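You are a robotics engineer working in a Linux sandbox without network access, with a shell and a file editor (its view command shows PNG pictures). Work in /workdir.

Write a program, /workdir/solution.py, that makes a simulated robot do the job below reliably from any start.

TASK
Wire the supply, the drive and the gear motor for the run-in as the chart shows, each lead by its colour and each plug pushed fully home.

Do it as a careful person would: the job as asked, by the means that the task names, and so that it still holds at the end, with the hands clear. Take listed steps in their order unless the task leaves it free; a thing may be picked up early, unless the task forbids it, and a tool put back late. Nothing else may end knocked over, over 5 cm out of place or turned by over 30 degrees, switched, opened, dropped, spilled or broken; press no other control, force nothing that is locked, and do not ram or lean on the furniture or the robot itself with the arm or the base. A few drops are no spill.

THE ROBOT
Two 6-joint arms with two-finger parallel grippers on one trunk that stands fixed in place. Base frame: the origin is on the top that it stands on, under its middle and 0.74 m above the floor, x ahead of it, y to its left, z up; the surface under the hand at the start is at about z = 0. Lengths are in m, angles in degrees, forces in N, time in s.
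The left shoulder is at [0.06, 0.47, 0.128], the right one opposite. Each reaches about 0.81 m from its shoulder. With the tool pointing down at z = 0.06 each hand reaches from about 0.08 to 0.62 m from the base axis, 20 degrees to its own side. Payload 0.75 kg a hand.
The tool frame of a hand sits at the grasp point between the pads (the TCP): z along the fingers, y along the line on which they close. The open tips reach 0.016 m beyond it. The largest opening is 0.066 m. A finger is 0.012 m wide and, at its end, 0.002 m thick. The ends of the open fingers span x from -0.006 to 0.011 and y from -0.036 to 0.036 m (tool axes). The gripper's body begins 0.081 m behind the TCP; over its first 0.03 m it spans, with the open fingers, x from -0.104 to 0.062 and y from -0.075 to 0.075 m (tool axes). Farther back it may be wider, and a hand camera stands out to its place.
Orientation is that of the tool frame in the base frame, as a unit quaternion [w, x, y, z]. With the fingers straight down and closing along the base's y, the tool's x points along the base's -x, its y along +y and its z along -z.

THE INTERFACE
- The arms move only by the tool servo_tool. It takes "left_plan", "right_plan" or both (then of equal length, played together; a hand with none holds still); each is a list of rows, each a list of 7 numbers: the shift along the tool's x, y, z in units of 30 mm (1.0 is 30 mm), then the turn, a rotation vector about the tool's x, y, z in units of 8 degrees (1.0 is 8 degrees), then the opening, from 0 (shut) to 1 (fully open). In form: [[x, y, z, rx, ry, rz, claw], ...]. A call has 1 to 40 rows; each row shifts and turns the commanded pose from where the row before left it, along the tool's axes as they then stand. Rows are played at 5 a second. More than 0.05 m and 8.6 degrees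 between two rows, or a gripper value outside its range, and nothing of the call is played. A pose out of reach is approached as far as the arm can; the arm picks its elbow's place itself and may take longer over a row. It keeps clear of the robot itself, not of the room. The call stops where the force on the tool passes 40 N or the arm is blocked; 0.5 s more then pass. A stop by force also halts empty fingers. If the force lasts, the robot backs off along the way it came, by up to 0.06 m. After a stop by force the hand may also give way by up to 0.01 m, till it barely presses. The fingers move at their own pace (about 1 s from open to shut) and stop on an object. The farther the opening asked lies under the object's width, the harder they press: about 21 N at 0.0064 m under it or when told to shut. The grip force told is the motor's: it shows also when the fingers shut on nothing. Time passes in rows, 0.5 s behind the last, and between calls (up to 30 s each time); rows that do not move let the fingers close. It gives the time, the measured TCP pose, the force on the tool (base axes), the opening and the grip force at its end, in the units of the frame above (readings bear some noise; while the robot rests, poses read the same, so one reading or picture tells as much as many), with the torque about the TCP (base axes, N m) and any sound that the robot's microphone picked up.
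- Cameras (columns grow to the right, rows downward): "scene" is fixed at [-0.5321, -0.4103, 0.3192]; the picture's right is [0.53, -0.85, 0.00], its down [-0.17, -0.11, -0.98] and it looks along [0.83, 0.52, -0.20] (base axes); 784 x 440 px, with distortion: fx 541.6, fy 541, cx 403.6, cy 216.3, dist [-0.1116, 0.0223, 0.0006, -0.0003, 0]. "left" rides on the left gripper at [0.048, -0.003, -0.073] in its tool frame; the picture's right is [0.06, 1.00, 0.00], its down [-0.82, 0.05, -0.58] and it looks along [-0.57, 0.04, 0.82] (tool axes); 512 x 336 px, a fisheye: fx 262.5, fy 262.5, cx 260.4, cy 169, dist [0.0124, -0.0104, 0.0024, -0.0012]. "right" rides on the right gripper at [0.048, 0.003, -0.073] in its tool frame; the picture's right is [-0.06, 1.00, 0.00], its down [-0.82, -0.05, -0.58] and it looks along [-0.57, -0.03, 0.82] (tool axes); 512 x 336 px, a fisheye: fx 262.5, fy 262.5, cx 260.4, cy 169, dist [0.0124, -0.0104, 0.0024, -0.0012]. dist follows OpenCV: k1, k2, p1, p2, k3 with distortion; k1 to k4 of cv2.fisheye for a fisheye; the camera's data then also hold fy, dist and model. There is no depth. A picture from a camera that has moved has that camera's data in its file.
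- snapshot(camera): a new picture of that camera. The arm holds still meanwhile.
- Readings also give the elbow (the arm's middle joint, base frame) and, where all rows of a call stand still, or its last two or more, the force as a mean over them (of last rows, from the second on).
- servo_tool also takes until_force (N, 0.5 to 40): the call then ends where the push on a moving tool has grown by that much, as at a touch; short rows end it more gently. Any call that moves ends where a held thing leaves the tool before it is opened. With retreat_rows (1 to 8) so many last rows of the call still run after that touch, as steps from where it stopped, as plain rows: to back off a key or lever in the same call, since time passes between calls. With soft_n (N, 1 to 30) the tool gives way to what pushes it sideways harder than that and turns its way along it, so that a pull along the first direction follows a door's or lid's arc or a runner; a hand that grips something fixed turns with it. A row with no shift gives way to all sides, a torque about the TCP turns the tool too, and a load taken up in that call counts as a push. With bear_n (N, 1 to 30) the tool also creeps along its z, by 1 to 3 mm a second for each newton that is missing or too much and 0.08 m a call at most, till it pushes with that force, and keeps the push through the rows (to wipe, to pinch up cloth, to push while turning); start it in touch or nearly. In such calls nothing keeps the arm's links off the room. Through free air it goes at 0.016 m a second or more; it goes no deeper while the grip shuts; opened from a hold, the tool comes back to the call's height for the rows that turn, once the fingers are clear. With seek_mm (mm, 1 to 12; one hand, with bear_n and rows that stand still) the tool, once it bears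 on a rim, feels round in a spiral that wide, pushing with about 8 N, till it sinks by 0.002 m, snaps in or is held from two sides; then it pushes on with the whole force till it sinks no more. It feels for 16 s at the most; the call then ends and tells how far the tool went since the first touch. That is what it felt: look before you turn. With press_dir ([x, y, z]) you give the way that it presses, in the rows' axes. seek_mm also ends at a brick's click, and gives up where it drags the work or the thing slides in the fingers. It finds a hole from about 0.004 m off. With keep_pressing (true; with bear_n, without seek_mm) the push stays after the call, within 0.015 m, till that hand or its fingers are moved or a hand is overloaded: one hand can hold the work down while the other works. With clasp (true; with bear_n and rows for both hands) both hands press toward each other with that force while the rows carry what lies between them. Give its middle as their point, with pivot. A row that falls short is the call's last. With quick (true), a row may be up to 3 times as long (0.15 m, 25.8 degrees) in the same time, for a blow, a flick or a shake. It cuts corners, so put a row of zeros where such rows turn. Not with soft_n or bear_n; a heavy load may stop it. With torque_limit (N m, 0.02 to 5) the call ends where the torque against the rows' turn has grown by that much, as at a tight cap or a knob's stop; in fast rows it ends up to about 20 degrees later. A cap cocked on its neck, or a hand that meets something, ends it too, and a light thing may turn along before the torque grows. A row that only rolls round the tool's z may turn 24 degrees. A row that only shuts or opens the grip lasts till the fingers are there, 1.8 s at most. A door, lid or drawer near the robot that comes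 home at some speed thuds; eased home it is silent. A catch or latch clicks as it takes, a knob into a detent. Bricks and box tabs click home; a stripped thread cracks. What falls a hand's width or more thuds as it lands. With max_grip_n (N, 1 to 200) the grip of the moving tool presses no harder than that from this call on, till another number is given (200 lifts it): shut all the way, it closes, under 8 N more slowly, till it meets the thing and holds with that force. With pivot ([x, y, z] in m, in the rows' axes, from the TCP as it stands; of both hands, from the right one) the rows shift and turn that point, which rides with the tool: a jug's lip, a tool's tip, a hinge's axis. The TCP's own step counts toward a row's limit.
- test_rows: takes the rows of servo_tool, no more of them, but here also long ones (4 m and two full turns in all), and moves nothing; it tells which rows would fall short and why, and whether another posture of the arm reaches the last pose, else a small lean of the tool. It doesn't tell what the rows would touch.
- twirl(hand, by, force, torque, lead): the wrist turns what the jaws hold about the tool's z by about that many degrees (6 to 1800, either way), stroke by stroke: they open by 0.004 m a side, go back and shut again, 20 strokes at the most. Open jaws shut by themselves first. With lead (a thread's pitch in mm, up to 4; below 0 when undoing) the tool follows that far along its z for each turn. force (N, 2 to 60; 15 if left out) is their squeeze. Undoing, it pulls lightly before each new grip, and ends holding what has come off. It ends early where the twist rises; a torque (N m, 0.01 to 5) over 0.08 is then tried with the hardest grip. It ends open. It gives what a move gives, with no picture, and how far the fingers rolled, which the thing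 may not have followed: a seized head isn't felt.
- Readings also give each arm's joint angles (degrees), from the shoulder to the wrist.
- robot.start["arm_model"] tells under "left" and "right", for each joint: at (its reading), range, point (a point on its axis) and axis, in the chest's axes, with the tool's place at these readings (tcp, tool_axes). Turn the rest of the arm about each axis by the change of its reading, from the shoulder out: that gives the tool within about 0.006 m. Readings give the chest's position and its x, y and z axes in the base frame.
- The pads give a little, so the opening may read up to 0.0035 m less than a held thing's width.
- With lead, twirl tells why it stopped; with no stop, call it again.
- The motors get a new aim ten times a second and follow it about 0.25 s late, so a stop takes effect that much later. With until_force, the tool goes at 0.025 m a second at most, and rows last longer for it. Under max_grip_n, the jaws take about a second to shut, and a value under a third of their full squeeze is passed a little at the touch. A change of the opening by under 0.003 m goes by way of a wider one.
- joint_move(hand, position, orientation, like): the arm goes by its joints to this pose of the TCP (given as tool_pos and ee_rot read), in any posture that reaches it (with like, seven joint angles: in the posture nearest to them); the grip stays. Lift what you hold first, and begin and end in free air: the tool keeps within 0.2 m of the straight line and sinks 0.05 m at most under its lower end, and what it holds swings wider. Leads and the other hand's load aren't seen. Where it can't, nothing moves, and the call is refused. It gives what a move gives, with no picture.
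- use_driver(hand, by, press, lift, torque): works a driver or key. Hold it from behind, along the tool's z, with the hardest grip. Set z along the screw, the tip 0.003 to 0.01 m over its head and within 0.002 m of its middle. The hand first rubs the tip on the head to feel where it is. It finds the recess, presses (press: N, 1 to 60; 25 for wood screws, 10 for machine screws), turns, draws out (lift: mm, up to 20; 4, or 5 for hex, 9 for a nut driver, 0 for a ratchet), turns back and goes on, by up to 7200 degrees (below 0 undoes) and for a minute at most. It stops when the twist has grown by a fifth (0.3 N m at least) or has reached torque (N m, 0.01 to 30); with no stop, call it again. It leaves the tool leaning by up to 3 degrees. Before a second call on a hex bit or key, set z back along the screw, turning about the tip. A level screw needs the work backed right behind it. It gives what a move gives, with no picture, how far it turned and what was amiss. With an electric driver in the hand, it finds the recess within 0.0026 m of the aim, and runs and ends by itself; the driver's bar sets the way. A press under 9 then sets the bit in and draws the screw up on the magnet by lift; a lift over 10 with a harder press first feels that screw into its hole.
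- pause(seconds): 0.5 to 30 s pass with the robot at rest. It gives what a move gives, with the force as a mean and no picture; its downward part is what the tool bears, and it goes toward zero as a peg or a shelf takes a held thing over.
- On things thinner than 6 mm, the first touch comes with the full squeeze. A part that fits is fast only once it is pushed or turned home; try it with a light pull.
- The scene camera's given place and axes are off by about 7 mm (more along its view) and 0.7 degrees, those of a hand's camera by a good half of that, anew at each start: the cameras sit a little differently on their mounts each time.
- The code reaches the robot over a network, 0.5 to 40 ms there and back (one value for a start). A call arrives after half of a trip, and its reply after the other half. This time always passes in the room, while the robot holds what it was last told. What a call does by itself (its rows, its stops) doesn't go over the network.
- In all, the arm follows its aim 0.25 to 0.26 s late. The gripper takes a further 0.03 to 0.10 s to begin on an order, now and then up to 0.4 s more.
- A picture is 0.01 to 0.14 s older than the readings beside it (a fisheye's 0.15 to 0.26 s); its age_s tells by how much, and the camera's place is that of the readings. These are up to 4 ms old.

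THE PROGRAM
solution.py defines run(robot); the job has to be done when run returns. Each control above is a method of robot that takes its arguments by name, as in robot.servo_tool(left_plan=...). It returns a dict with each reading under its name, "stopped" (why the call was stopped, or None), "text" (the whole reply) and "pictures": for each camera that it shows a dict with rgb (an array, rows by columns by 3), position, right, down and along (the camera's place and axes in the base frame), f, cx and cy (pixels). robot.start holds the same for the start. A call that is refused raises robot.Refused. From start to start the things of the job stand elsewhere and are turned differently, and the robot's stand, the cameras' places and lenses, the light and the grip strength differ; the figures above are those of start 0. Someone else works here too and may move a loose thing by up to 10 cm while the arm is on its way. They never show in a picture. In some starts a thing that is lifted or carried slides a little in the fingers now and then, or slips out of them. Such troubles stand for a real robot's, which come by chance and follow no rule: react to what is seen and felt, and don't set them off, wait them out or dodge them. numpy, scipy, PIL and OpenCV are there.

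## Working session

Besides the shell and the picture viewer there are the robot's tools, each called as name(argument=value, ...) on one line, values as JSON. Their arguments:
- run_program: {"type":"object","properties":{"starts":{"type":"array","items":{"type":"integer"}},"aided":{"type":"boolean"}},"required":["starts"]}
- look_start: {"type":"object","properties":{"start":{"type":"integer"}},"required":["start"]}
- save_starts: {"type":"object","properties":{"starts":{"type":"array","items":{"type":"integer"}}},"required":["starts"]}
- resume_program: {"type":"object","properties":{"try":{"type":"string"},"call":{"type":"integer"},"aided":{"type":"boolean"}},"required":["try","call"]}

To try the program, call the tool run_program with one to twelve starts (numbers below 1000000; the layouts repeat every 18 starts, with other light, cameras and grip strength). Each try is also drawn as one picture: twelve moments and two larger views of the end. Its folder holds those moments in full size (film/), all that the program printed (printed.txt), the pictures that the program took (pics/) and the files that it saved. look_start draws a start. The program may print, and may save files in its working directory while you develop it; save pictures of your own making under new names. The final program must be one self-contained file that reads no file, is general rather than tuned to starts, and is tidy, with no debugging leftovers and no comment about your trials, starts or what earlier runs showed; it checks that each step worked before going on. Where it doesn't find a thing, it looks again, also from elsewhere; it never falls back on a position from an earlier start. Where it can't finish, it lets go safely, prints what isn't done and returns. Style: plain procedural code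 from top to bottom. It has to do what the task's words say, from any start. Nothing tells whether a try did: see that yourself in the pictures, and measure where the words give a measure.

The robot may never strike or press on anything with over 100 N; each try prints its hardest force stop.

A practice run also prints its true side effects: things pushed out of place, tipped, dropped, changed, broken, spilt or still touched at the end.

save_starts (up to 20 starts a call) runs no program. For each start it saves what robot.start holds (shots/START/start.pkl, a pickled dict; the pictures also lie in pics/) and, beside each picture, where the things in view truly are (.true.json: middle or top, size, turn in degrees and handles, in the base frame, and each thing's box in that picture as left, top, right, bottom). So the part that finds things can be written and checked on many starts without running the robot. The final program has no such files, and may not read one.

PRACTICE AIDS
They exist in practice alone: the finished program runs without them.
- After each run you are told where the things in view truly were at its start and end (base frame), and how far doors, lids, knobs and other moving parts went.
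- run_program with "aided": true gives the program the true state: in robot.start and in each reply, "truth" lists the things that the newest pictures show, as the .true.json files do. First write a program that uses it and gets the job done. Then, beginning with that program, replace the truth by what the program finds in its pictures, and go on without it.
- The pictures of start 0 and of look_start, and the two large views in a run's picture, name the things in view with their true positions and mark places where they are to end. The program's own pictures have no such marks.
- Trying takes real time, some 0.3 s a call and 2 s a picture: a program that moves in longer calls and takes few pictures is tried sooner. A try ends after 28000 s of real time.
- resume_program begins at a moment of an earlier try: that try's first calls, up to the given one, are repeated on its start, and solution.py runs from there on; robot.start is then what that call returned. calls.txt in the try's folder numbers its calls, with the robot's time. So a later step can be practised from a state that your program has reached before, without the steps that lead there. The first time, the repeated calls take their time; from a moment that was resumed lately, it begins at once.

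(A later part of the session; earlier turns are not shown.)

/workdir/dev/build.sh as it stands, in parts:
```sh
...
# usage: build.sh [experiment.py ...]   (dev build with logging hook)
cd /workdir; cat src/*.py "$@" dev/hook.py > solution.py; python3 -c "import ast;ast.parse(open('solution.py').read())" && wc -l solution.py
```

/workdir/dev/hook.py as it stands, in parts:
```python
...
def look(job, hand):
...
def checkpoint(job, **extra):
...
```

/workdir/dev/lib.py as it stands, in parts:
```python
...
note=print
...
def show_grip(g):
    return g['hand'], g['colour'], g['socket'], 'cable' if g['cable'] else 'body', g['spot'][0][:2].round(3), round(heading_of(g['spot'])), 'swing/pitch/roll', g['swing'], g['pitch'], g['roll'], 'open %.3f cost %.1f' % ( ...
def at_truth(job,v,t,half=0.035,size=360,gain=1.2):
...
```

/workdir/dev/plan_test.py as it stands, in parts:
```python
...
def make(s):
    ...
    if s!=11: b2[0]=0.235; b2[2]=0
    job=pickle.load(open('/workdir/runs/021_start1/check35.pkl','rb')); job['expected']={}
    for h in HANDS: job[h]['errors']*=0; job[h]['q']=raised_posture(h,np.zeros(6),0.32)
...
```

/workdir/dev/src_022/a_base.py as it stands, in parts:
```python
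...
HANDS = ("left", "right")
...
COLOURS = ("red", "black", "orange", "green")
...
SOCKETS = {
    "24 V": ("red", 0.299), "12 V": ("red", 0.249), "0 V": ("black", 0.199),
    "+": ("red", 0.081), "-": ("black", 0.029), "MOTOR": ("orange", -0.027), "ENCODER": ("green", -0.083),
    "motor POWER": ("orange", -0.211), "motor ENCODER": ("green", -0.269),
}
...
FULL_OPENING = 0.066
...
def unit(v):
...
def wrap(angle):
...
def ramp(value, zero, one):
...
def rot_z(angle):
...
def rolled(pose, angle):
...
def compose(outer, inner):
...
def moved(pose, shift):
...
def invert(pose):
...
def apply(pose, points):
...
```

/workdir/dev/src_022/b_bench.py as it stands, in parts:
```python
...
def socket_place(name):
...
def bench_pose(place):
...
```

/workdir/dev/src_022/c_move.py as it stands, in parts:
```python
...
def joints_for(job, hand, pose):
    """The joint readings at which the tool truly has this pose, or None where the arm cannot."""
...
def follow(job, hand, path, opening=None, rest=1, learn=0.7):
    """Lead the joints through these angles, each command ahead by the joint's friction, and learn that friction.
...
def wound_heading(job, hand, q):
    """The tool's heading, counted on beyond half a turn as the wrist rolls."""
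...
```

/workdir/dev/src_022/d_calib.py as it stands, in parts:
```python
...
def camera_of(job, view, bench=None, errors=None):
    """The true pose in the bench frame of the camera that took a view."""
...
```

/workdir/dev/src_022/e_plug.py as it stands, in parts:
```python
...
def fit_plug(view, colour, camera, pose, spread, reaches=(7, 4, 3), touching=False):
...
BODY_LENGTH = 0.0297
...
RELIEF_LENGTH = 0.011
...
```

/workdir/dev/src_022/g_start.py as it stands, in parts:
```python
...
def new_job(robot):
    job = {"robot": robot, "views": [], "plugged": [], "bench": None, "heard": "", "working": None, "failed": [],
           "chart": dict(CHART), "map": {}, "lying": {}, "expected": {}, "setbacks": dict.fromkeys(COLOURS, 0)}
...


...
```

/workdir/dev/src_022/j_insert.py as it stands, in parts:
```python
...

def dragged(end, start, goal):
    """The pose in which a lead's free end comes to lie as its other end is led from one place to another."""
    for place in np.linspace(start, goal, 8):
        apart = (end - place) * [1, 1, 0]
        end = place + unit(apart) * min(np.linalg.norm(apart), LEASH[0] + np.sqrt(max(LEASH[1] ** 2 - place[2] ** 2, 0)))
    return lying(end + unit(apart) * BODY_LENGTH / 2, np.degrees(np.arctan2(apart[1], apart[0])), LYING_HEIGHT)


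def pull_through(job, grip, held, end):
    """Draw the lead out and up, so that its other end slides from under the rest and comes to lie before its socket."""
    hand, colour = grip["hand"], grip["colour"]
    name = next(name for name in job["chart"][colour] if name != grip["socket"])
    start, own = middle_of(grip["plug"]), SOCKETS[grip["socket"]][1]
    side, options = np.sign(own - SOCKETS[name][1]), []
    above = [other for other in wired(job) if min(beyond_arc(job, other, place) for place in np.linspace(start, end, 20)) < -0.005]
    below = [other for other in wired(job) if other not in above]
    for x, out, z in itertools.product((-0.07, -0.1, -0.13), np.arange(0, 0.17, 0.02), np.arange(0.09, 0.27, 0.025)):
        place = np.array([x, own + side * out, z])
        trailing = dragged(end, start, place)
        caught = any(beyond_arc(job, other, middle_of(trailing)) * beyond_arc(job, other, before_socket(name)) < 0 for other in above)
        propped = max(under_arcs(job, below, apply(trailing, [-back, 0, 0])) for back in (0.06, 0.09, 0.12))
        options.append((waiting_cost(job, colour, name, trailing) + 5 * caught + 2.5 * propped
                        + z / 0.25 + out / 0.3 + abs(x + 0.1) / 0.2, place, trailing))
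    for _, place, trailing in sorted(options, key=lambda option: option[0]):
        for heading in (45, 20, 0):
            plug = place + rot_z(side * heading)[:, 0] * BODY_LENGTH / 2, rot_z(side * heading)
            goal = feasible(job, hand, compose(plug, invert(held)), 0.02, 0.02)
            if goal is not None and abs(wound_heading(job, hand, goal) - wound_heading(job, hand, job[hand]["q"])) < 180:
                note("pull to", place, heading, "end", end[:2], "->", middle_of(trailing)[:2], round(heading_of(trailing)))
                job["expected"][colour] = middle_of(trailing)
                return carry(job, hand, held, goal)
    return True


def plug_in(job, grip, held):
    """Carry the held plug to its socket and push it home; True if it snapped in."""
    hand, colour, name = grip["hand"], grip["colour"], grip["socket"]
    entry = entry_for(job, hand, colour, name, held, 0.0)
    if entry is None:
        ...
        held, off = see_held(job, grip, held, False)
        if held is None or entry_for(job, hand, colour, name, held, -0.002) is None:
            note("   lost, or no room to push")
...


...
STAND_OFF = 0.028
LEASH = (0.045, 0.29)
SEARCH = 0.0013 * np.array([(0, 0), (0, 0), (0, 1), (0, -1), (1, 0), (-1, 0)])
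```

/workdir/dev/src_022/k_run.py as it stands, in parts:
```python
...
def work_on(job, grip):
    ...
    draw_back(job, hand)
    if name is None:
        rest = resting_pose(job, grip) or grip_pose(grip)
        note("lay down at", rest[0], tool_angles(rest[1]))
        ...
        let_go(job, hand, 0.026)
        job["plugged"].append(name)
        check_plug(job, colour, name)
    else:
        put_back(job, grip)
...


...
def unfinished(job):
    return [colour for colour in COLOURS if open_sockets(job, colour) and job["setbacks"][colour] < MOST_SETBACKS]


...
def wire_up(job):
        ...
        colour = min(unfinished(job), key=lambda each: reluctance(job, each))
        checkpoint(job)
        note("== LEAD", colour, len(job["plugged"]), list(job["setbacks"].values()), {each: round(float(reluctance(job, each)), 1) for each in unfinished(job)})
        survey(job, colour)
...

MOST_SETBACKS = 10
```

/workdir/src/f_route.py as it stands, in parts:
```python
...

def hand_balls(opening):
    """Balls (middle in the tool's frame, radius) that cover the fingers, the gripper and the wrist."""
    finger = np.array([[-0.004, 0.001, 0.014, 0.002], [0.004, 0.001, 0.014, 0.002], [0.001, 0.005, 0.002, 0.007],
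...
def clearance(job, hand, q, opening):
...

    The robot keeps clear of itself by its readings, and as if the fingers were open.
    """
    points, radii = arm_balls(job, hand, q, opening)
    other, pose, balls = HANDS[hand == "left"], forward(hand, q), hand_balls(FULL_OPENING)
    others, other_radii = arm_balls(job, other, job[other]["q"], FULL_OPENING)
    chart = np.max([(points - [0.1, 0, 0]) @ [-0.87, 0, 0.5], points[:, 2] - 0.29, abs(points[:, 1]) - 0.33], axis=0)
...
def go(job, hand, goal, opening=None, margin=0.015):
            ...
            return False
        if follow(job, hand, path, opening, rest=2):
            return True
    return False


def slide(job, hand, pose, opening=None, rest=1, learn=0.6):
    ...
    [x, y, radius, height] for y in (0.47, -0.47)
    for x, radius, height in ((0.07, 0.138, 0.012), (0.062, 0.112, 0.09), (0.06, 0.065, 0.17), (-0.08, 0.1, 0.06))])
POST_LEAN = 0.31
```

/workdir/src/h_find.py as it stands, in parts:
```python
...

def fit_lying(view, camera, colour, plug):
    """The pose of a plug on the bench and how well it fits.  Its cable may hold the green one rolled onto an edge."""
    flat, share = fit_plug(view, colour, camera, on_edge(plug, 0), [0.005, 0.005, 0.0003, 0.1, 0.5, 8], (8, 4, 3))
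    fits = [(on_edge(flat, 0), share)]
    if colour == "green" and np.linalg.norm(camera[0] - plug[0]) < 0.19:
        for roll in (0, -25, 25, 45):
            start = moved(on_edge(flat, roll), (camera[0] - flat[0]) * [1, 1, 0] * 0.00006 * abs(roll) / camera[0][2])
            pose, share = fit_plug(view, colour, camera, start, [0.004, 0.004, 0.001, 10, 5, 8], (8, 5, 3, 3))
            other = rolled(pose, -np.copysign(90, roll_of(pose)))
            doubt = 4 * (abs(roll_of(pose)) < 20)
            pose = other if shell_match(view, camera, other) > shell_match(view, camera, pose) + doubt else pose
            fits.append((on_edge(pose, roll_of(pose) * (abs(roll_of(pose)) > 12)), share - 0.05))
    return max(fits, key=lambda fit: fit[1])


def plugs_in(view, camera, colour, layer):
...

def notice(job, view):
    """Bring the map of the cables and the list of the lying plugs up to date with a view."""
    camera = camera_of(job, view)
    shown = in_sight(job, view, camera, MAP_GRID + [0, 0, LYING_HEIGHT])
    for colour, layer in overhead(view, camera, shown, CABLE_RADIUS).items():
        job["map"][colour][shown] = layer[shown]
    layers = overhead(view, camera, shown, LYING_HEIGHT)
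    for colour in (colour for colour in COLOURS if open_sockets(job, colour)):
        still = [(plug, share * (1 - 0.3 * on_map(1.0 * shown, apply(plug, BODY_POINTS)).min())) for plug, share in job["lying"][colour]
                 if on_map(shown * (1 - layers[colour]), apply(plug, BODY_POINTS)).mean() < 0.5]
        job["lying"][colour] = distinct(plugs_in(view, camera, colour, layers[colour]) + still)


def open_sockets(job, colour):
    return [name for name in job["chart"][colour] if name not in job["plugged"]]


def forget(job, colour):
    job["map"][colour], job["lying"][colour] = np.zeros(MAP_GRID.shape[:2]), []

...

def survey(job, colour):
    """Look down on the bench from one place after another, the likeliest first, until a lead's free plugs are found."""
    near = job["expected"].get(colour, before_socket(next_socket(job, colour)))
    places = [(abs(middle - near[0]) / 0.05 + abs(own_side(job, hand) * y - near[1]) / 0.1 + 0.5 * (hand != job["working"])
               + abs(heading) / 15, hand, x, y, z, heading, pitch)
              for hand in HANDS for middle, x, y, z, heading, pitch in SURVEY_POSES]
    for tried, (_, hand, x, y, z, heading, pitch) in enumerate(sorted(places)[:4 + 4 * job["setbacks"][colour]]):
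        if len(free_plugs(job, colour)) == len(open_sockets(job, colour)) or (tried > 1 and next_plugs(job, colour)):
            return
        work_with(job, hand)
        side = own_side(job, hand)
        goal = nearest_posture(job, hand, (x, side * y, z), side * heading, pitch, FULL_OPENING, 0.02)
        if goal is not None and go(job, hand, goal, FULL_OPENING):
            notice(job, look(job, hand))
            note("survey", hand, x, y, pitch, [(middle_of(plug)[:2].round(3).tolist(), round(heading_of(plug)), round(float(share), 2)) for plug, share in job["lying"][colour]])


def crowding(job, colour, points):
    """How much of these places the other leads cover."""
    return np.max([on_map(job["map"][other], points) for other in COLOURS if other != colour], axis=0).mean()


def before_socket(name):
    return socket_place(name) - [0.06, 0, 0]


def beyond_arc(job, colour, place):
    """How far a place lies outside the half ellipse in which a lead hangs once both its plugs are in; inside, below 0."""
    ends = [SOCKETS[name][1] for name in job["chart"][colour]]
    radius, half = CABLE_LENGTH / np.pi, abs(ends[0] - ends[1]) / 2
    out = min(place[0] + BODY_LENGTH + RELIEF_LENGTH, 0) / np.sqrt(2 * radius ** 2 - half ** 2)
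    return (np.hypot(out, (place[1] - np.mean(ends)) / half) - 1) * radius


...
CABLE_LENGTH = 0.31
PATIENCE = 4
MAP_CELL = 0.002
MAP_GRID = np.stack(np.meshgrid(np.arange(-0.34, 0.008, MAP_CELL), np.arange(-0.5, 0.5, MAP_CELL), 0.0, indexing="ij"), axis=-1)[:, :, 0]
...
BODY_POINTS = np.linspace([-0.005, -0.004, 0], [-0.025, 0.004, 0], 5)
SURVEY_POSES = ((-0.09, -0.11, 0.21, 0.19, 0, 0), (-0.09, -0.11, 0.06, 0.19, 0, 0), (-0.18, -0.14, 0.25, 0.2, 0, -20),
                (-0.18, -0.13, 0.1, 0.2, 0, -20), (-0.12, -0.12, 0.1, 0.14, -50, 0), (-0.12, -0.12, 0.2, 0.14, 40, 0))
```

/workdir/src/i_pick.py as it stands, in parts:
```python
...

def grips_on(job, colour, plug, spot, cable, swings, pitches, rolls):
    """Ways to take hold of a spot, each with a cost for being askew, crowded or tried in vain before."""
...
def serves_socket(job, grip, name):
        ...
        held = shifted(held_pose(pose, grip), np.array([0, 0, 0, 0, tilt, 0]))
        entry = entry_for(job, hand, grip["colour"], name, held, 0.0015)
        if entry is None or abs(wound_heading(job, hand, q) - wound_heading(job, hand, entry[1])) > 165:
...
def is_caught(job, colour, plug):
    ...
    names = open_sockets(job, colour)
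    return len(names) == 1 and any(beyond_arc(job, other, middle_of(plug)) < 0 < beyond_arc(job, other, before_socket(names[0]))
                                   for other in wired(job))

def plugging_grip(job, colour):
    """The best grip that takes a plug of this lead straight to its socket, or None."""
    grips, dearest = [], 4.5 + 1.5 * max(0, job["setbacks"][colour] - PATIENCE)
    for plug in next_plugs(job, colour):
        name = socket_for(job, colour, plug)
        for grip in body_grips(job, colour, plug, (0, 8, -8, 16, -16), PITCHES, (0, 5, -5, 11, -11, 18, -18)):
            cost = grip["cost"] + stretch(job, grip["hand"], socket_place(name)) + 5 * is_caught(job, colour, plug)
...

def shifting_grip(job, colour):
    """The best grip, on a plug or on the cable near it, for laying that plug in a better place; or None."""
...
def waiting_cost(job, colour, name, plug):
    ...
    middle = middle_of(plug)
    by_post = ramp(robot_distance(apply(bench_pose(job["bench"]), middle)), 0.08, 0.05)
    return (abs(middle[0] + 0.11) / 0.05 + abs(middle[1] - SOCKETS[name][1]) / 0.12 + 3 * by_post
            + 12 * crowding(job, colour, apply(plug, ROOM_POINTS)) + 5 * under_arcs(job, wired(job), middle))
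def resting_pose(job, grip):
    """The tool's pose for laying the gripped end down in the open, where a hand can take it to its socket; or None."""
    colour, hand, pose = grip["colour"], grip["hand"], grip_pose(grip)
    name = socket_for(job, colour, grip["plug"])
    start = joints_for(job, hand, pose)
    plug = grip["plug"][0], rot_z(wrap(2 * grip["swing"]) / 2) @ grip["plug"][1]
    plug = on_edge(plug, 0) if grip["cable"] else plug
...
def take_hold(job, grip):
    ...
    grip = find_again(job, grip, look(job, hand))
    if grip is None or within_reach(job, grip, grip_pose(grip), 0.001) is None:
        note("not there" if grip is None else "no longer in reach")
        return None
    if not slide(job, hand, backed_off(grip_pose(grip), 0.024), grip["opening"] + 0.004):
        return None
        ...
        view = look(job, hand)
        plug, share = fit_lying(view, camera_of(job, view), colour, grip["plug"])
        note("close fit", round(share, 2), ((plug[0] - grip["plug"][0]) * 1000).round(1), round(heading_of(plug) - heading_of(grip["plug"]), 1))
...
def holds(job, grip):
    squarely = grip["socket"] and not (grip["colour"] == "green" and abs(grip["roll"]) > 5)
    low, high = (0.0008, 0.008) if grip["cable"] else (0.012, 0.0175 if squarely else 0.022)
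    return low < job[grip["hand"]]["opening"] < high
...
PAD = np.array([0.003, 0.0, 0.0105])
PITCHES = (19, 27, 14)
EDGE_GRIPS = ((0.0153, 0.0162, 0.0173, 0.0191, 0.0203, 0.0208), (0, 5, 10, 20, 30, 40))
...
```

```bash
cd /workdir; export OMP_NUM_THREADS=1; python3 - <<'E'
import sys; sys.path.insert(0,'dev')
from sub import *
sub('src/f_route.py','''    The robot keeps clear of itself by its readings, and as if the fingers were open.
''','''    The robot keeps clear of itself by its own readings.
''','hand_balls(FULL_OPENING)\n    others','hand_balls(opening)\n    others',
'((0.07, 0.138, 0.012), (0.062, 0.112, 0.09), (0.06, 0.065, 0.17), (-0.08, 0.1, 0.06))','((0.066, 0.126, 0.012), (0.062, 0.112, 0.088), (0.06, 0.05, 0.17), (-0.08, 0.11, 0.08))',
'''        if follow(job, hand, path, opening, rest=2):
            return True
''','''        if follow(job, hand, path, opening, rest=2):
            return True
        if arm["load"] and arm["opening"] < 0.008:
            break
''')
put('src/h_find.py','fit_lying','''def fit_lying(view, camera, colour, plug):
    """The pose of a plug on the bench and how well it fits.  The square green one may lie on an edge or on its side."""
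    flat, share = fit_plug(view, colour, camera, on_edge(plug, 0), [0.005, 0.005, 0.0003, 0.1, 0.5, 8], (8, 4, 3))
    fits = [(on_edge(flat, 0), share)]
    if colour != "green" or np.linalg.norm(camera[0] - plug[0]) > 0.19:
        return fits[0]
    for roll in (0, -25, 25, 45):
        start = moved(on_edge(flat, roll), (camera[0] - flat[0]) * [1, 1, 0] * 0.00006 * abs(roll) / camera[0][2])
        pose, share = fit_plug(view, colour, camera, start, [0.004, 0.004, 0.001, 10, 5, 8], (8, 5, 3, 3))
        roll = wrap(4 * roll_of(pose)) / 4
        fits.append((on_edge(pose, roll * (abs(roll) > 12)), share - 0.05))
    pose, share = max(fits, key=lambda fit: fit[1])
    other = rolled(pose, -np.copysign(90, roll_of(pose)))
    return other if shell_match(view, camera, other) > max(40, shell_match(view, camera, pose) + 10) else pose, share
''')
put('src/h_find.py','notice','''def notice(job, view):
    """Bring the map of the cables and the list of the lying plugs up to date with a view.

    A wired lead hangs in the air, at no certain height, so it is drawn wide.
    """
    camera = camera_of(job, view)
    shown = in_sight(job, view, camera, MAP_GRID + [0, 0, ARC_HEIGHT])
    layers = overhead(view, camera, shown, ARC_HEIGHT)
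    for colour in wired(job):
        arc = layers[colour] * (abs(beyond_arc(job, colour, MAP_GRID)) < 0.06)
        job["map"][colour][shown] = ndimage.maximum_filter(ramp(arc, 0.4, 0.8), 7)[shown]
    shown = in_sight(job, view, camera, MAP_GRID + [0, 0, LYING_HEIGHT])
    cables, layers = (overhead(view, camera, shown, height) for height in (CABLE_RADIUS, LYING_HEIGHT))
    for colour in (colour for colour in COLOURS if open_sockets(job, colour)):
        job["map"][colour][shown] = cables[colour][shown]
        still = [(plug, share * (1 - 0.3 * on_map(1.0 * shown, apply(plug, BODY_POINTS)).min())) for plug, share in job["lying"][colour]
                 if on_map(shown * (1 - layers[colour]), apply(plug, BODY_POINTS)).mean() < 0.5]
        job["lying"][colour] = distinct(plugs_in(view, camera, colour, layers[colour]) + still)
''')
put('src/h_find.py','beyond_arc','''def beyond_arc(job, colour, place):
    """How far a place lies outside the half ellipse in which a lead hangs once both its plugs are in; inside, below 0."""
    ends, place = [SOCKETS[name][1] for name in job["chart"][colour]], np.asarray(place)
    radius, half = CABLE_LENGTH / np.pi, abs(ends[0] - ends[1]) / 2
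    out = np.minimum(place[..., 0] + BODY_LENGTH + RELIEF_LENGTH, 0) / np.sqrt(2 * radius ** 2 - half ** 2)
    return (np.hypot(out, (place[..., 1] - np.mean(ends)) / half) - 1) * radius
''')
put('src/h_find.py','survey','''def survey(job, colour):
    """Look down on the bench from one place after another, the likeliest first, until a lead's free plugs are found."""
    near = expected_place(job, colour)
    places = [(rank + abs(middle - near[0]) / 0.06 + abs(own_side(job, hand) * y - near[1]) / 0.1 + 0.5 * (hand != job["working"]),
               hand, x, y, z, heading, pitch) for hand in HANDS for rank, middle, x, y, z, heading, pitch in SURVEY_POSES]
    for tried, (_, hand, x, y, z, heading, pitch) in enumerate(sorted(places)[:5 + 3 * job["setbacks"][colour]]):
        if len(free_plugs(job, colour)) == len(open_sockets(job, colour)) or (tried > 1 and next_plugs(job, colour)):
            return
        work_with(job, hand)
        side = own_side(job, hand)
        goal = nearest_posture(job, hand, (x, side * y, z), side * heading, pitch, FULL_OPENING, 0.02)
        if goal is not None and go(job, hand, goal, FULL_OPENING):
            notice(job, look(job, hand))
            note("survey", hand, x, y, pitch, [(middle_of(plug)[:2].round(3).tolist(), round(heading_of(plug)), round(roll_of(plug)), round(float(share), 2)) for plug, share in job["lying"][colour]])


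def expected_place(job, colour):
    return job["expected"].get(colour, before_socket(next_socket(job, colour)))


def hidden_plug(job, colour):
    """Where a plug that was not made out most likely lies: where its lead is thickest, near the place expected."""
    score = ndimage.gaussian_filter(job["map"][colour], 2.5) - np.linalg.norm(MAP_GRID - expected_place(job, colour), axis=-1)
    known = [middle_of(plug) for plug in free_plugs(job, colour)]
    for place in known + [socket_place(name) * [1, 1, 0] for name in job["plugged"]]:
        score[np.linalg.norm(MAP_GRID - place, axis=-1) < 0.05] = -np.inf
    place = MAP_GRID.reshape(-1, 3)[score.argmax()]
    way = min((place - spot[0] for spot, _ in cable_spots(job, colour)), key=lambda way: abs(np.linalg.norm(way) - 0.05), default=place)
    return lying(place + unit(way) * BODY_LENGTH / 2, np.degrees(np.arctan2(way[1], way[0])), LYING_HEIGHT)
''')
s=open('src/h_find.py').read()
s=s[:s.index('SURVEY_POSES = ')]+'''SURVEY_POSES = ((0, -0.09, -0.11, 0.21, 0.19, 0, 0), (0, -0.09, -0.11, 0.06, 0.19, 0, 0), (0, -0.18, -0.14, 0.25, 0.2, 0, -20),
                (0, -0.18, -0.13, 0.1, 0.2, 0, -20), (1.5, -0.1, -0.05, 0.2, 0.16, 0, -20), (1.5, -0.1, -0.05, 0.06, 0.16, 0, -20),
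                (1.5, -0.06, -0.08, 0.33, 0.17, 0, 0), (3, -0.12, -0.12, 0.1, 0.14, -50, 0), (3, -0.12, -0.12, 0.2, 0.14, 40, 0),
                (3, -0.26, -0.2, 0.2, 0.2, 0, -25))
'''
s=s.replace('PATIENCE = 4\n','PATIENCE = 5\nARC_HEIGHT = 0.03\n')
open('src/h_find.py','w').write(s)

put('src/i_pick.py','grips_on','''def crowd_cost(job, colour, spot, swing, width):
    """A cost for other leads between the fingers or under them."""
    frame = spot[0], rot_z(heading_of(spot) + swing)
    crowd = [crowding(job, colour, apply(frame, [[x, side * (width + y), 0] for x in (-0.009, -0.002, 0.005) for y in reach]))
             for reach in ((-width, 0.002, 0.005), (0.007, 0.01)) for side in (1, -1)]
    return 8 * max(crowd[:2]) + max(crowd)


def grips_on(job, colour, plug, spot, cable, swings, pitches, rolls):
    """Ways to take hold of a spot, each with a cost for being askew, crowded or tried in vain before."""
    width = 0.002 if cable else plug[0][2]
    for swing in swings:
        crowd, askew = crowd_cost(job, colour, spot, swing, width), abs(wrap(2 * swing)) / 2
        opening = 2 * width + (0.009 if crowd > 0.15 else 0.016) + 0.0003 * askew
        for hand, pitch, roll in itertools.product(HANDS, pitches, rolls):
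            grip = {"hand": hand, "colour": colour, "plug": plug, "spot": spot, "cable": cable, "width": width, "opening": opening,
                    "swing": swing, "pitch": pitch, "roll": roll, "last roll": roll, "socket": None, "crowd": crowd}
            place, axes = grip_pose(grip)
            again = sum(0.7 + 2.0 * (np.trace(axes.T @ failed[1]) > 2.95) for failed in job["failed"]
                        if np.linalg.norm(failed[0] - place) < 0.012)
            grip["cost"] = (crowd + 5 * under_arcs(job, wired(job), spot[0]) + again + stretch(job, hand, place)
                            + askew / 15 + abs(pitch - pitches[0]) / 20 + (roll / 15) ** 2
                            + (colour == "green") * (2.0 if cable else abs(roll) / 15))
            yield grip
''')
sub('src/i_pick.py','entry_for(job, hand, grip["colour"], name, held, 0.0015)','entry_for(job, hand, grip["colour"], name, held, 0.003)',
 'PITCHES = (19, 27, 14)','PITCHES = (19, 24, 29, 14)',
 '''    for plug in next_plugs(job, colour):
        name = socket_for(job, colour, plug)
        for grip in body''','''    for plug in (plug for plug in next_plugs(job, colour) if not on_its_side(plug)):
        name = socket_for(job, colour, plug)
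        for grip in body''',
 '''def plugging_grip(''','''def on_its_side(plug):
    return abs(roll_of(plug)) > 30


def plugging_grip(''')
put('src/i_pick.py','shifting_grip','''def unrolling(job, grip):
    """A grip on the cable by a plug that lies on its side, made to roll the plug back as it is laid down.

    A lead twists as its other end is turned toward the sockets, which tells the way back.
    """
    plug, left = grip["plug"], max(job["chart"][grip["colour"]], key=lambda name: SOCKETS[name][1])
    back = -np.sign(roll_of(plug)) if abs(roll_of(plug)) < 75 else 1 if socket_for(job, grip["colour"], plug) == left else -1
    along = np.sign((grip["spot"][1] @ rot_z(grip["swing"]))[:, 0] @ plug[1][:, 0])
    cost = grip["cost"] - (grip["roll"] / 15) ** 2 - abs(grip["roll"]) / 10 + 3 * (along * back * grip["roll"] > 0)
    return {**grip, "cost": cost, "last roll": grip["roll"] - np.copysign(68, grip["roll"])}


def shifting_grip(job, colour):
    """The best grip, on a plug or on the cable near it, for laying that plug in a better place; or None."""
    grips, spots, seen = [], cable_spots(job, colour), next_plugs(job, colour)
    swings, rolls = (0, 180, 20, -20, 160, -160, 38, -38, 142, -142), (0, 10, -10, 20, -20, 28, -28)
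    for plug in seen or [hidden_plug(job, colour)]:
        goal = before_socket(socket_for(job, colour, plug))
        found = body_grips(job, colour, plug, swings, (10, -5, 25, 38), rolls[:5]) if seen and not on_its_side(plug) else []
        for spot, score in spots:
            apart = np.linalg.norm(spot[0] - apply(plug, [-BODY_LENGTH - RELIEF_LENGTH, 0, 0]))
            if 0.008 < apart < 0.14:
                found += [dict(grip, cost=grip["cost"] + 2 - score + apart / 0.03)
                          for grip in grips_on(job, colour, plug, spot, True, swings, (0, 15, 30), rolls)]
            if 0.006 < apart < 0.06 and on_its_side(plug):
                found += [unrolling(job, dict(grip, cost=grip["cost"] - score + apart / 0.02))
                          for grip in grips_on(job, colour, plug, spot, True, swings[:2], (0, 15), (34, -34, 28, -28))]
        caught = is_caught(job, colour, plug)
        grips += [dict(grip, cost=grip["cost"] + 8 * (caught and across_arcs(job, grip["spot"][0], goal))) for grip in found]
    grips.sort(key=lambda grip: grip["cost"])
    reachable = (grip for grip in grips if within_reach(job, grip, grip_pose(grip)) is not None)
    return next((grip for grip in itertools.islice(reachable, 15) if resting_pose(job, grip) is not None), None)
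''')
sub('src/i_pick.py','''    by_post = ramp(robot_distance(apply(bench_pose(job["bench"]), middle)), 0.08, 0.05)''','''    by_robot = ramp(robot_distance(apply(bench_pose(job["bench"]), middle)), 0.075, 0.04)''','3 * by_post','3 * by_robot',
'''    colour, hand, pose = grip["colour"], grip["hand"], grip_pose(grip)
    name = socket_for(job, colour, grip["plug"])
    start = joints_for(job, hand, pose)
''','''    colour, hand, pose = grip["colour"], grip["hand"], grip_pose(dict(grip, roll=grip["last roll"]))
    name = socket_for(job, colour, grip["plug"])
    start = joints_for(job, hand, grip_pose(grip))
''',
'''    if grip is None or within_reach(job, grip, grip_pose(grip), 0.001) is None:
        note("not there" if grip is None else "no longer in reach")
        return None
''','''    if grip is None or within_reach(job, grip, grip_pose(grip), -0.001) is None:
        note("not there" if grip is None else "no longer in reach", [(middle_of(plug)[:2].round(3).tolist(), round(heading_of(plug)), round(roll_of(plug)), round(float(share), 2)) for plug, share in job["lying"][colour]])
        return None
    if crowd_cost(job, colour, grip["spot"], grip["swing"], grip["width"]) > grip["crowd"] + 3:
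        note("crowded", crowd_cost(job, colour, grip["spot"], grip["swing"], grip["width"]), grip["crowd"])
        return None
''',
'(0.012, 0.0175 if squarely else 0.022)','(0.012, 0.0164 if squarely else 0.022)')

put('src/j_insert.py','dragged','''def dragged(end, start, goal):
    """The pose in which a lead's free end comes to lie as the cable is led from one place to another."""
    for place in np.linspace(start, goal, 8):
        apart = (end - place) * [1, 1, 0]
        end = place + unit(apart) * min(np.linalg.norm(apart), np.sqrt(LEASH ** 2 - place[2] ** 2) - 0.06)
    return lying(end + unit(apart) * BODY_LENGTH / 2, np.degrees(np.arctan2(apart[1], apart[0])), LYING_HEIGHT)
''')
put('src/j_insert.py','pull_through','''def pull_through(job, grip, held, end):
    """Draw the lead out and up, so that its other end slides from under the rest and comes to lie before its socket.

    The cable leaves the held plug straight back.  Turned far while it hangs, it would roll the square plug over.
    """
    hand, colour = grip["hand"], grip["colour"]
    name = next(name for name in job["chart"][colour] if name != grip["socket"])
    start, own = middle_of(grip["plug"]), SOCKETS[grip["socket"]][1]
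    side, options, behind = np.sign(own - SOCKETS[name][1]), [], [-0.115, 0, 0]
    above = [other for other in wired(job) if beyond_arc(job, other, np.linspace(start, end, 20)).min() < -0.005]
    below = [other for other in wired(job) if other not in above]
    for x, out, z, heading in itertools.product((-0.07, -0.1, -0.13), np.arange(0, 0.17, 0.02), np.arange(0.09, 0.27, 0.025), (78, 60, 40, 0)):
        plug = lying(np.array([x, own + side * out]) + rot_z(side * heading)[:2, 0] * BODY_LENGTH / 2, side * heading, z)
        trailing = dragged(end, apply(grip["plug"], behind), apply(plug, behind))
        caught = any(beyond_arc(job, other, middle_of(trailing)) * beyond_arc(job, other, before_socket(name)) < 0 for other in above)
        propped = max(under_arcs(job, below, apply(trailing, [-back, 0, 0])) for back in (0.06, 0.09, 0.12))
        twist = abs(wrap(heading_of(trailing) + 180 - side * heading)) * z / (2.5 if colour == "green" else 15)
        options.append((waiting_cost(job, colour, name, trailing) + 5 * caught + 2.5 * propped + twist
                        + z / 0.25 + out / 0.3 + abs(x + 0.1) / 0.2, plug, trailing))
    for _, plug, trailing in sorted(options, key=lambda option: option[0]):
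        goal = feasible(job, hand, compose(plug, invert(held)), 0.02, 0.02)
        if goal is not None and abs(wound_heading(job, hand, goal) - wound_heading(job, hand, job[hand]["q"])) < 180:
            note("pull", start[:2], "to", middle_of(plug), round(heading_of(plug)), "end", end[:2], "->", middle_of(trailing)[:2], round(heading_of(trailing)))
            job["expected"][colour] = middle_of(trailing)
            return carry(job, hand, held, goal)
    return True
''')
sub('src/j_insert.py','LEASH = (0.045, 0.29)','LEASH = 0.33','entry = entry_for(job, hand, colour, name, held, 0.0)','entry = entry_for(job, hand, colour, name, held, 0.002) or entry_for(job, hand, colour, name, held, -0.003)',
 'entry_for(job, hand, colour, name, held, -0.002) is None','entry_for(job, hand, colour, name, held, -0.004) is None')
sub('src/k_run.py','''    if name is None:
        rest =''','''    if not holds(job, grip):
        note("slipped")
        put_back(job, grip)
    elif name is None:
        rest =''',
'''        job["plugged"].append(name)
''','''        job["plugged"].append(name)
        job["setbacks"][colour] = 0
''',
'''    return [colour for colour in COLOURS if open_sockets(job, colour) and job["setbacks"][colour] < MOST_SETBACKS]''',
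'''    return [colour for colour in COLOURS if open_sockets(job, colour) and job["setbacks"][colour] < MOST_SETBACKS and job["steps"] < MOST_STEPS]''',
'''        checkpoint(job)
''','''        job["steps"] += 1
        checkpoint(job)
''','MOST_SETBACKS = 10','MOST_SETBACKS = 14\nMOST_STEPS = 70')
sub('src/g_start.py','"failed": [],','"failed": [], "steps": 0,')
sub('dev/plan_test.py',"job['expected']={}","job['expected']={}; job['steps']=0")
sub('dev/hook.py',"g['swing'], g['pitch'], g['roll'],","g['swing'], g['pitch'], g['roll'], g['last roll'] if g['last roll'] != g['roll'] else '',","'swing/pitch/roll',","'s/p/r',")
sub('dev/lib.py',"g['swing'], g['pitch'], g['roll'],","g['swing'], g['pitch'], g['roll'], g['last roll'] if g['last roll'] != g['roll'] else '',","'swing/pitch/roll',","'s/p/r',")
E
time timeout 580 python3 dev/plan_test.py "[s for s in range(18) if s!=11]" 2>&1 | uniq > /tmp/plan.txt; grep -c "" /tmp/plan.txt; grep "layout\|None\|NO GRIP\|motor ENC\|Error" /tmp/plan.txt | cut -c1-120; sed -n 1,30p /tmp/plan.txt | grep pull
```

```text
241
--- layout 0
   right green motor ENCODER body [-0.138 -0.223] -88 s/p/r 0 19 -5  open 0.031 cost 0.4
--- layout 1
   right green None body [-0.082 -0.301] -98 s/p/r 0 10 0  open 0.031 cost 0.0
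   right green motor ENCODER body [-0.1  -0.24] -90 s/p/r 0 19 -5  open 0.031 cost 0.4
--- layout 2
   right green motor ENCODER body [-0.208 -0.089] -95 s/p/r 16 19 -11  open 0.036 cost 2.3
--- layout 3
   right green motor ENCODER body [-0.178 -0.207] -90 s/p/r 8 19 -5  open 0.033 cost 1.0
   right orange None cable [-0.086 -0.206] 70 s/p/r 0 0 0  open 0.020 cost 3.1
--- layout 4
   right green motor ENCODER body [-0.083 -0.308] -77 s/p/r 0 19 -5  open 0.031 cost 0.4
--- layout 5
   right green motor ENCODER body [-0.173 -0.145] -87 s/p/r 8 19 -5  open 0.033 cost 1.0
--- layout 6
   right green motor ENCODER body [-0.211 -0.217] -97 s/p/r 16 19 -11  open 0.036 cost 2.3
--- layout 7
   right green motor ENCODER body [-0.203 -0.125] -93 s/p/r 8 19 -11  open 0.033 cost 1.8
--- layout 8
   right green motor ENCODER body [-0.207 -0.069] -95 s/p/r 16 19 -11  open 0.036 cost 2.3
   left black None body [-0.039  0.275] 91 s/p/r 180 10 20  open 0.031 cost 1.8
--- layout 9
   right green motor ENCODER body [-0.17  -0.182] -93 s/p/r 0 19 -11  open 0.031 cost 1.3
--- layout 10
   (in way)   right orange None cable [-0.028 -0.218] 90 s/p/r 0 0 -20  open 0.020 cost 3.4
   right green motor ENCODER body [-0.173 -0.119] -90 s/p/r 8 19 -5  open 0.033 cost 1.0
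--- layout 12
   right green motor ENCODER body [-0.148 -0.218] -86 s/p/r 0 19 -5  open 0.031 cost 0.4
   left black None cable [-0.03   0.136] 90 s/p/r 180 0 10  open 0.020 cost 2.1
--- layout 13
   right green motor ENCODER body [-0.167 -0.144] -84 s/p/r 0 19 -5  open 0.031 cost 0.4
--- layout 14
   right green motor ENCODER body [-0.172 -0.204] -85 s/p/r 8 19 -5  open 0.033 cost 1.0
   left red None cable [-0.1    0.316] 100 s/p/r 0 0 0  open 0.020 cost 1.7
--- layout 15
   right green None cable [-0.088 -0.244] 90 s/p/r 0 0 0  open 0.020 cost 3.6
   right green motor ENCODER body [-0.1  -0.24] -90 s/p/r 0 19 -5  open 0.031 cost 0.4
   left black None body [-0.034  0.207] 88 s/p/r 180 10 20  open 0.031 cost 1.8
--- layout 16
   right green None cable [-0.086 -0.252] 90 s/p/r 0 0 0  open 0.020 cost 3.6
   right green motor ENCODER body [-0.1  -0.24] -90 s/p/r 0 19 -5  open 0.031 cost 0.4
--- layout 17
   right green motor ENCODER body [-0.194 -0.28 ] -94 s/p/r 16 19 -5  open 0.036 cost 1.5
   left black None body [-0.036  0.207] 86 s/p/r 180 10 20  open 0.031 cost 1.8
         pull [-0.138 -0.223] to [-0.07  -0.429  0.115] -78 end [-0.189  0.128] -> [-0.144 -0.087] 102
         pull [-0.208 -0.178] to [-0.1   -0.231  0.09 ] -78 end [-0.153  0.161] -> [-0.15   0.123] 97
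         pull [-0.054  0.334] to [-0.07   0.419  0.115] 78 end [-0.123 -0.019] -> [-0.112  0.073] -95
         pull [-0.045  0.223] to [-0.1    0.259  0.09 ] 0 end [-0.052 -0.131] -> [-0.099  0.022] -67
         pull [-0.171  0.218] to [-0.1    0.319  0.09 ] 78 end [-0.124 -0.137] -> [-0.127 -0.036] -91
         pull [-0.105 -0.233] to [-0.1   -0.351  0.115] -78 end [-0.094  0.12 ] -> [-0.102 -0.004] 86
         pull [-0.1  -0.24] to [-0.1   -0.429  0.19 ] -78 end [-0.017  0.049] -> [-0.069 -0.128] 76
         pull [-0.048  0.173] to [-0.1    0.259  0.09 ] 0 end [-0.041 -0.182] -> [-0.1    0.022] -67
real	2m16.534s
user	2m15.727s
sys	0m0.496s
```

```bash
cd /workdir; ls; ls dev src runs; wc -l src/*.py; cat dev/build.sh
```

```text
dev
pics
runs
shots
solution.py
src
start0
v
dev:
an6.py
an7.py
ba0.py
ba1.pkl
ba1.py
ba2.py
ba3.py
base.py
build.sh
cal_0.pkl
cal_009_start0.pkl
cal_009_start3.pkl
cal_009_start5.pkl
cal_1.pkl
cal_2.pkl
cam.py
discs0.py
e1.py
e2.py
e3.py
e4.py
e5.py
e6.py
edge.py
fake.py
hook.py
job5_0.pkl
job5_1.pkl
job5_2.pkl
joint.py
joint2.py
kin.py
layouts.pkl
layouts.py
leash.py
lib.py
lin.pkl
mont.py
plan_test.py
recal_all.py
selfcol.py
src_021
src_022
steps.py
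sub.py
t_bench.py
t_cal.py
t_plug.py
t_shape.py
t_shape2.py
t_z.py
wire.py
x1.py
x2.py
x3.py
x4.py
x5.py
x6.py
xlib.py

runs:
002_start11
003_start0
004_start0
005_start0
005_start1
005_start2
006_start0
007_start0
008_start0
008_start3
009_start0
009_start3
009_start5
010_start0
011_start0
012_start0
013_start0
014_start0
015_start0
016_start0
017_start0
018_start0
019_start0
020_start0
021_start0
021_start1
021_start3
021_start5
022_start1
022_start15
022_start2
022_start4
023_start0

src:
a_base.py
b_bench.py
c_move.py
d_calib.py
e_plug.py
f_route.py
g_start.py
h_find.py
i_pick.py
j_insert.py
k_run.py
  218 src/a_base.py
   59 src/b_bench.py
  122 src/c_move.py
  175 src/d_calib.py
   98 src/e_plug.py
  174 src/f_route.py
   69 src/g_start.py
  253 src/h_find.py
  272 src/i_pick.py
  199 src/j_insert.py
  121 src/k_run.py
 1760 total
#!/bin/bash
# usage: build.sh [experiment.py ...]   (dev build with logging hook)
cd /workdir; cat src/*.py "$@" dev/hook.py > solution.py; python3 -c "import ast;ast.parse(open('solution.py').read())" && wc -l solution.py
```

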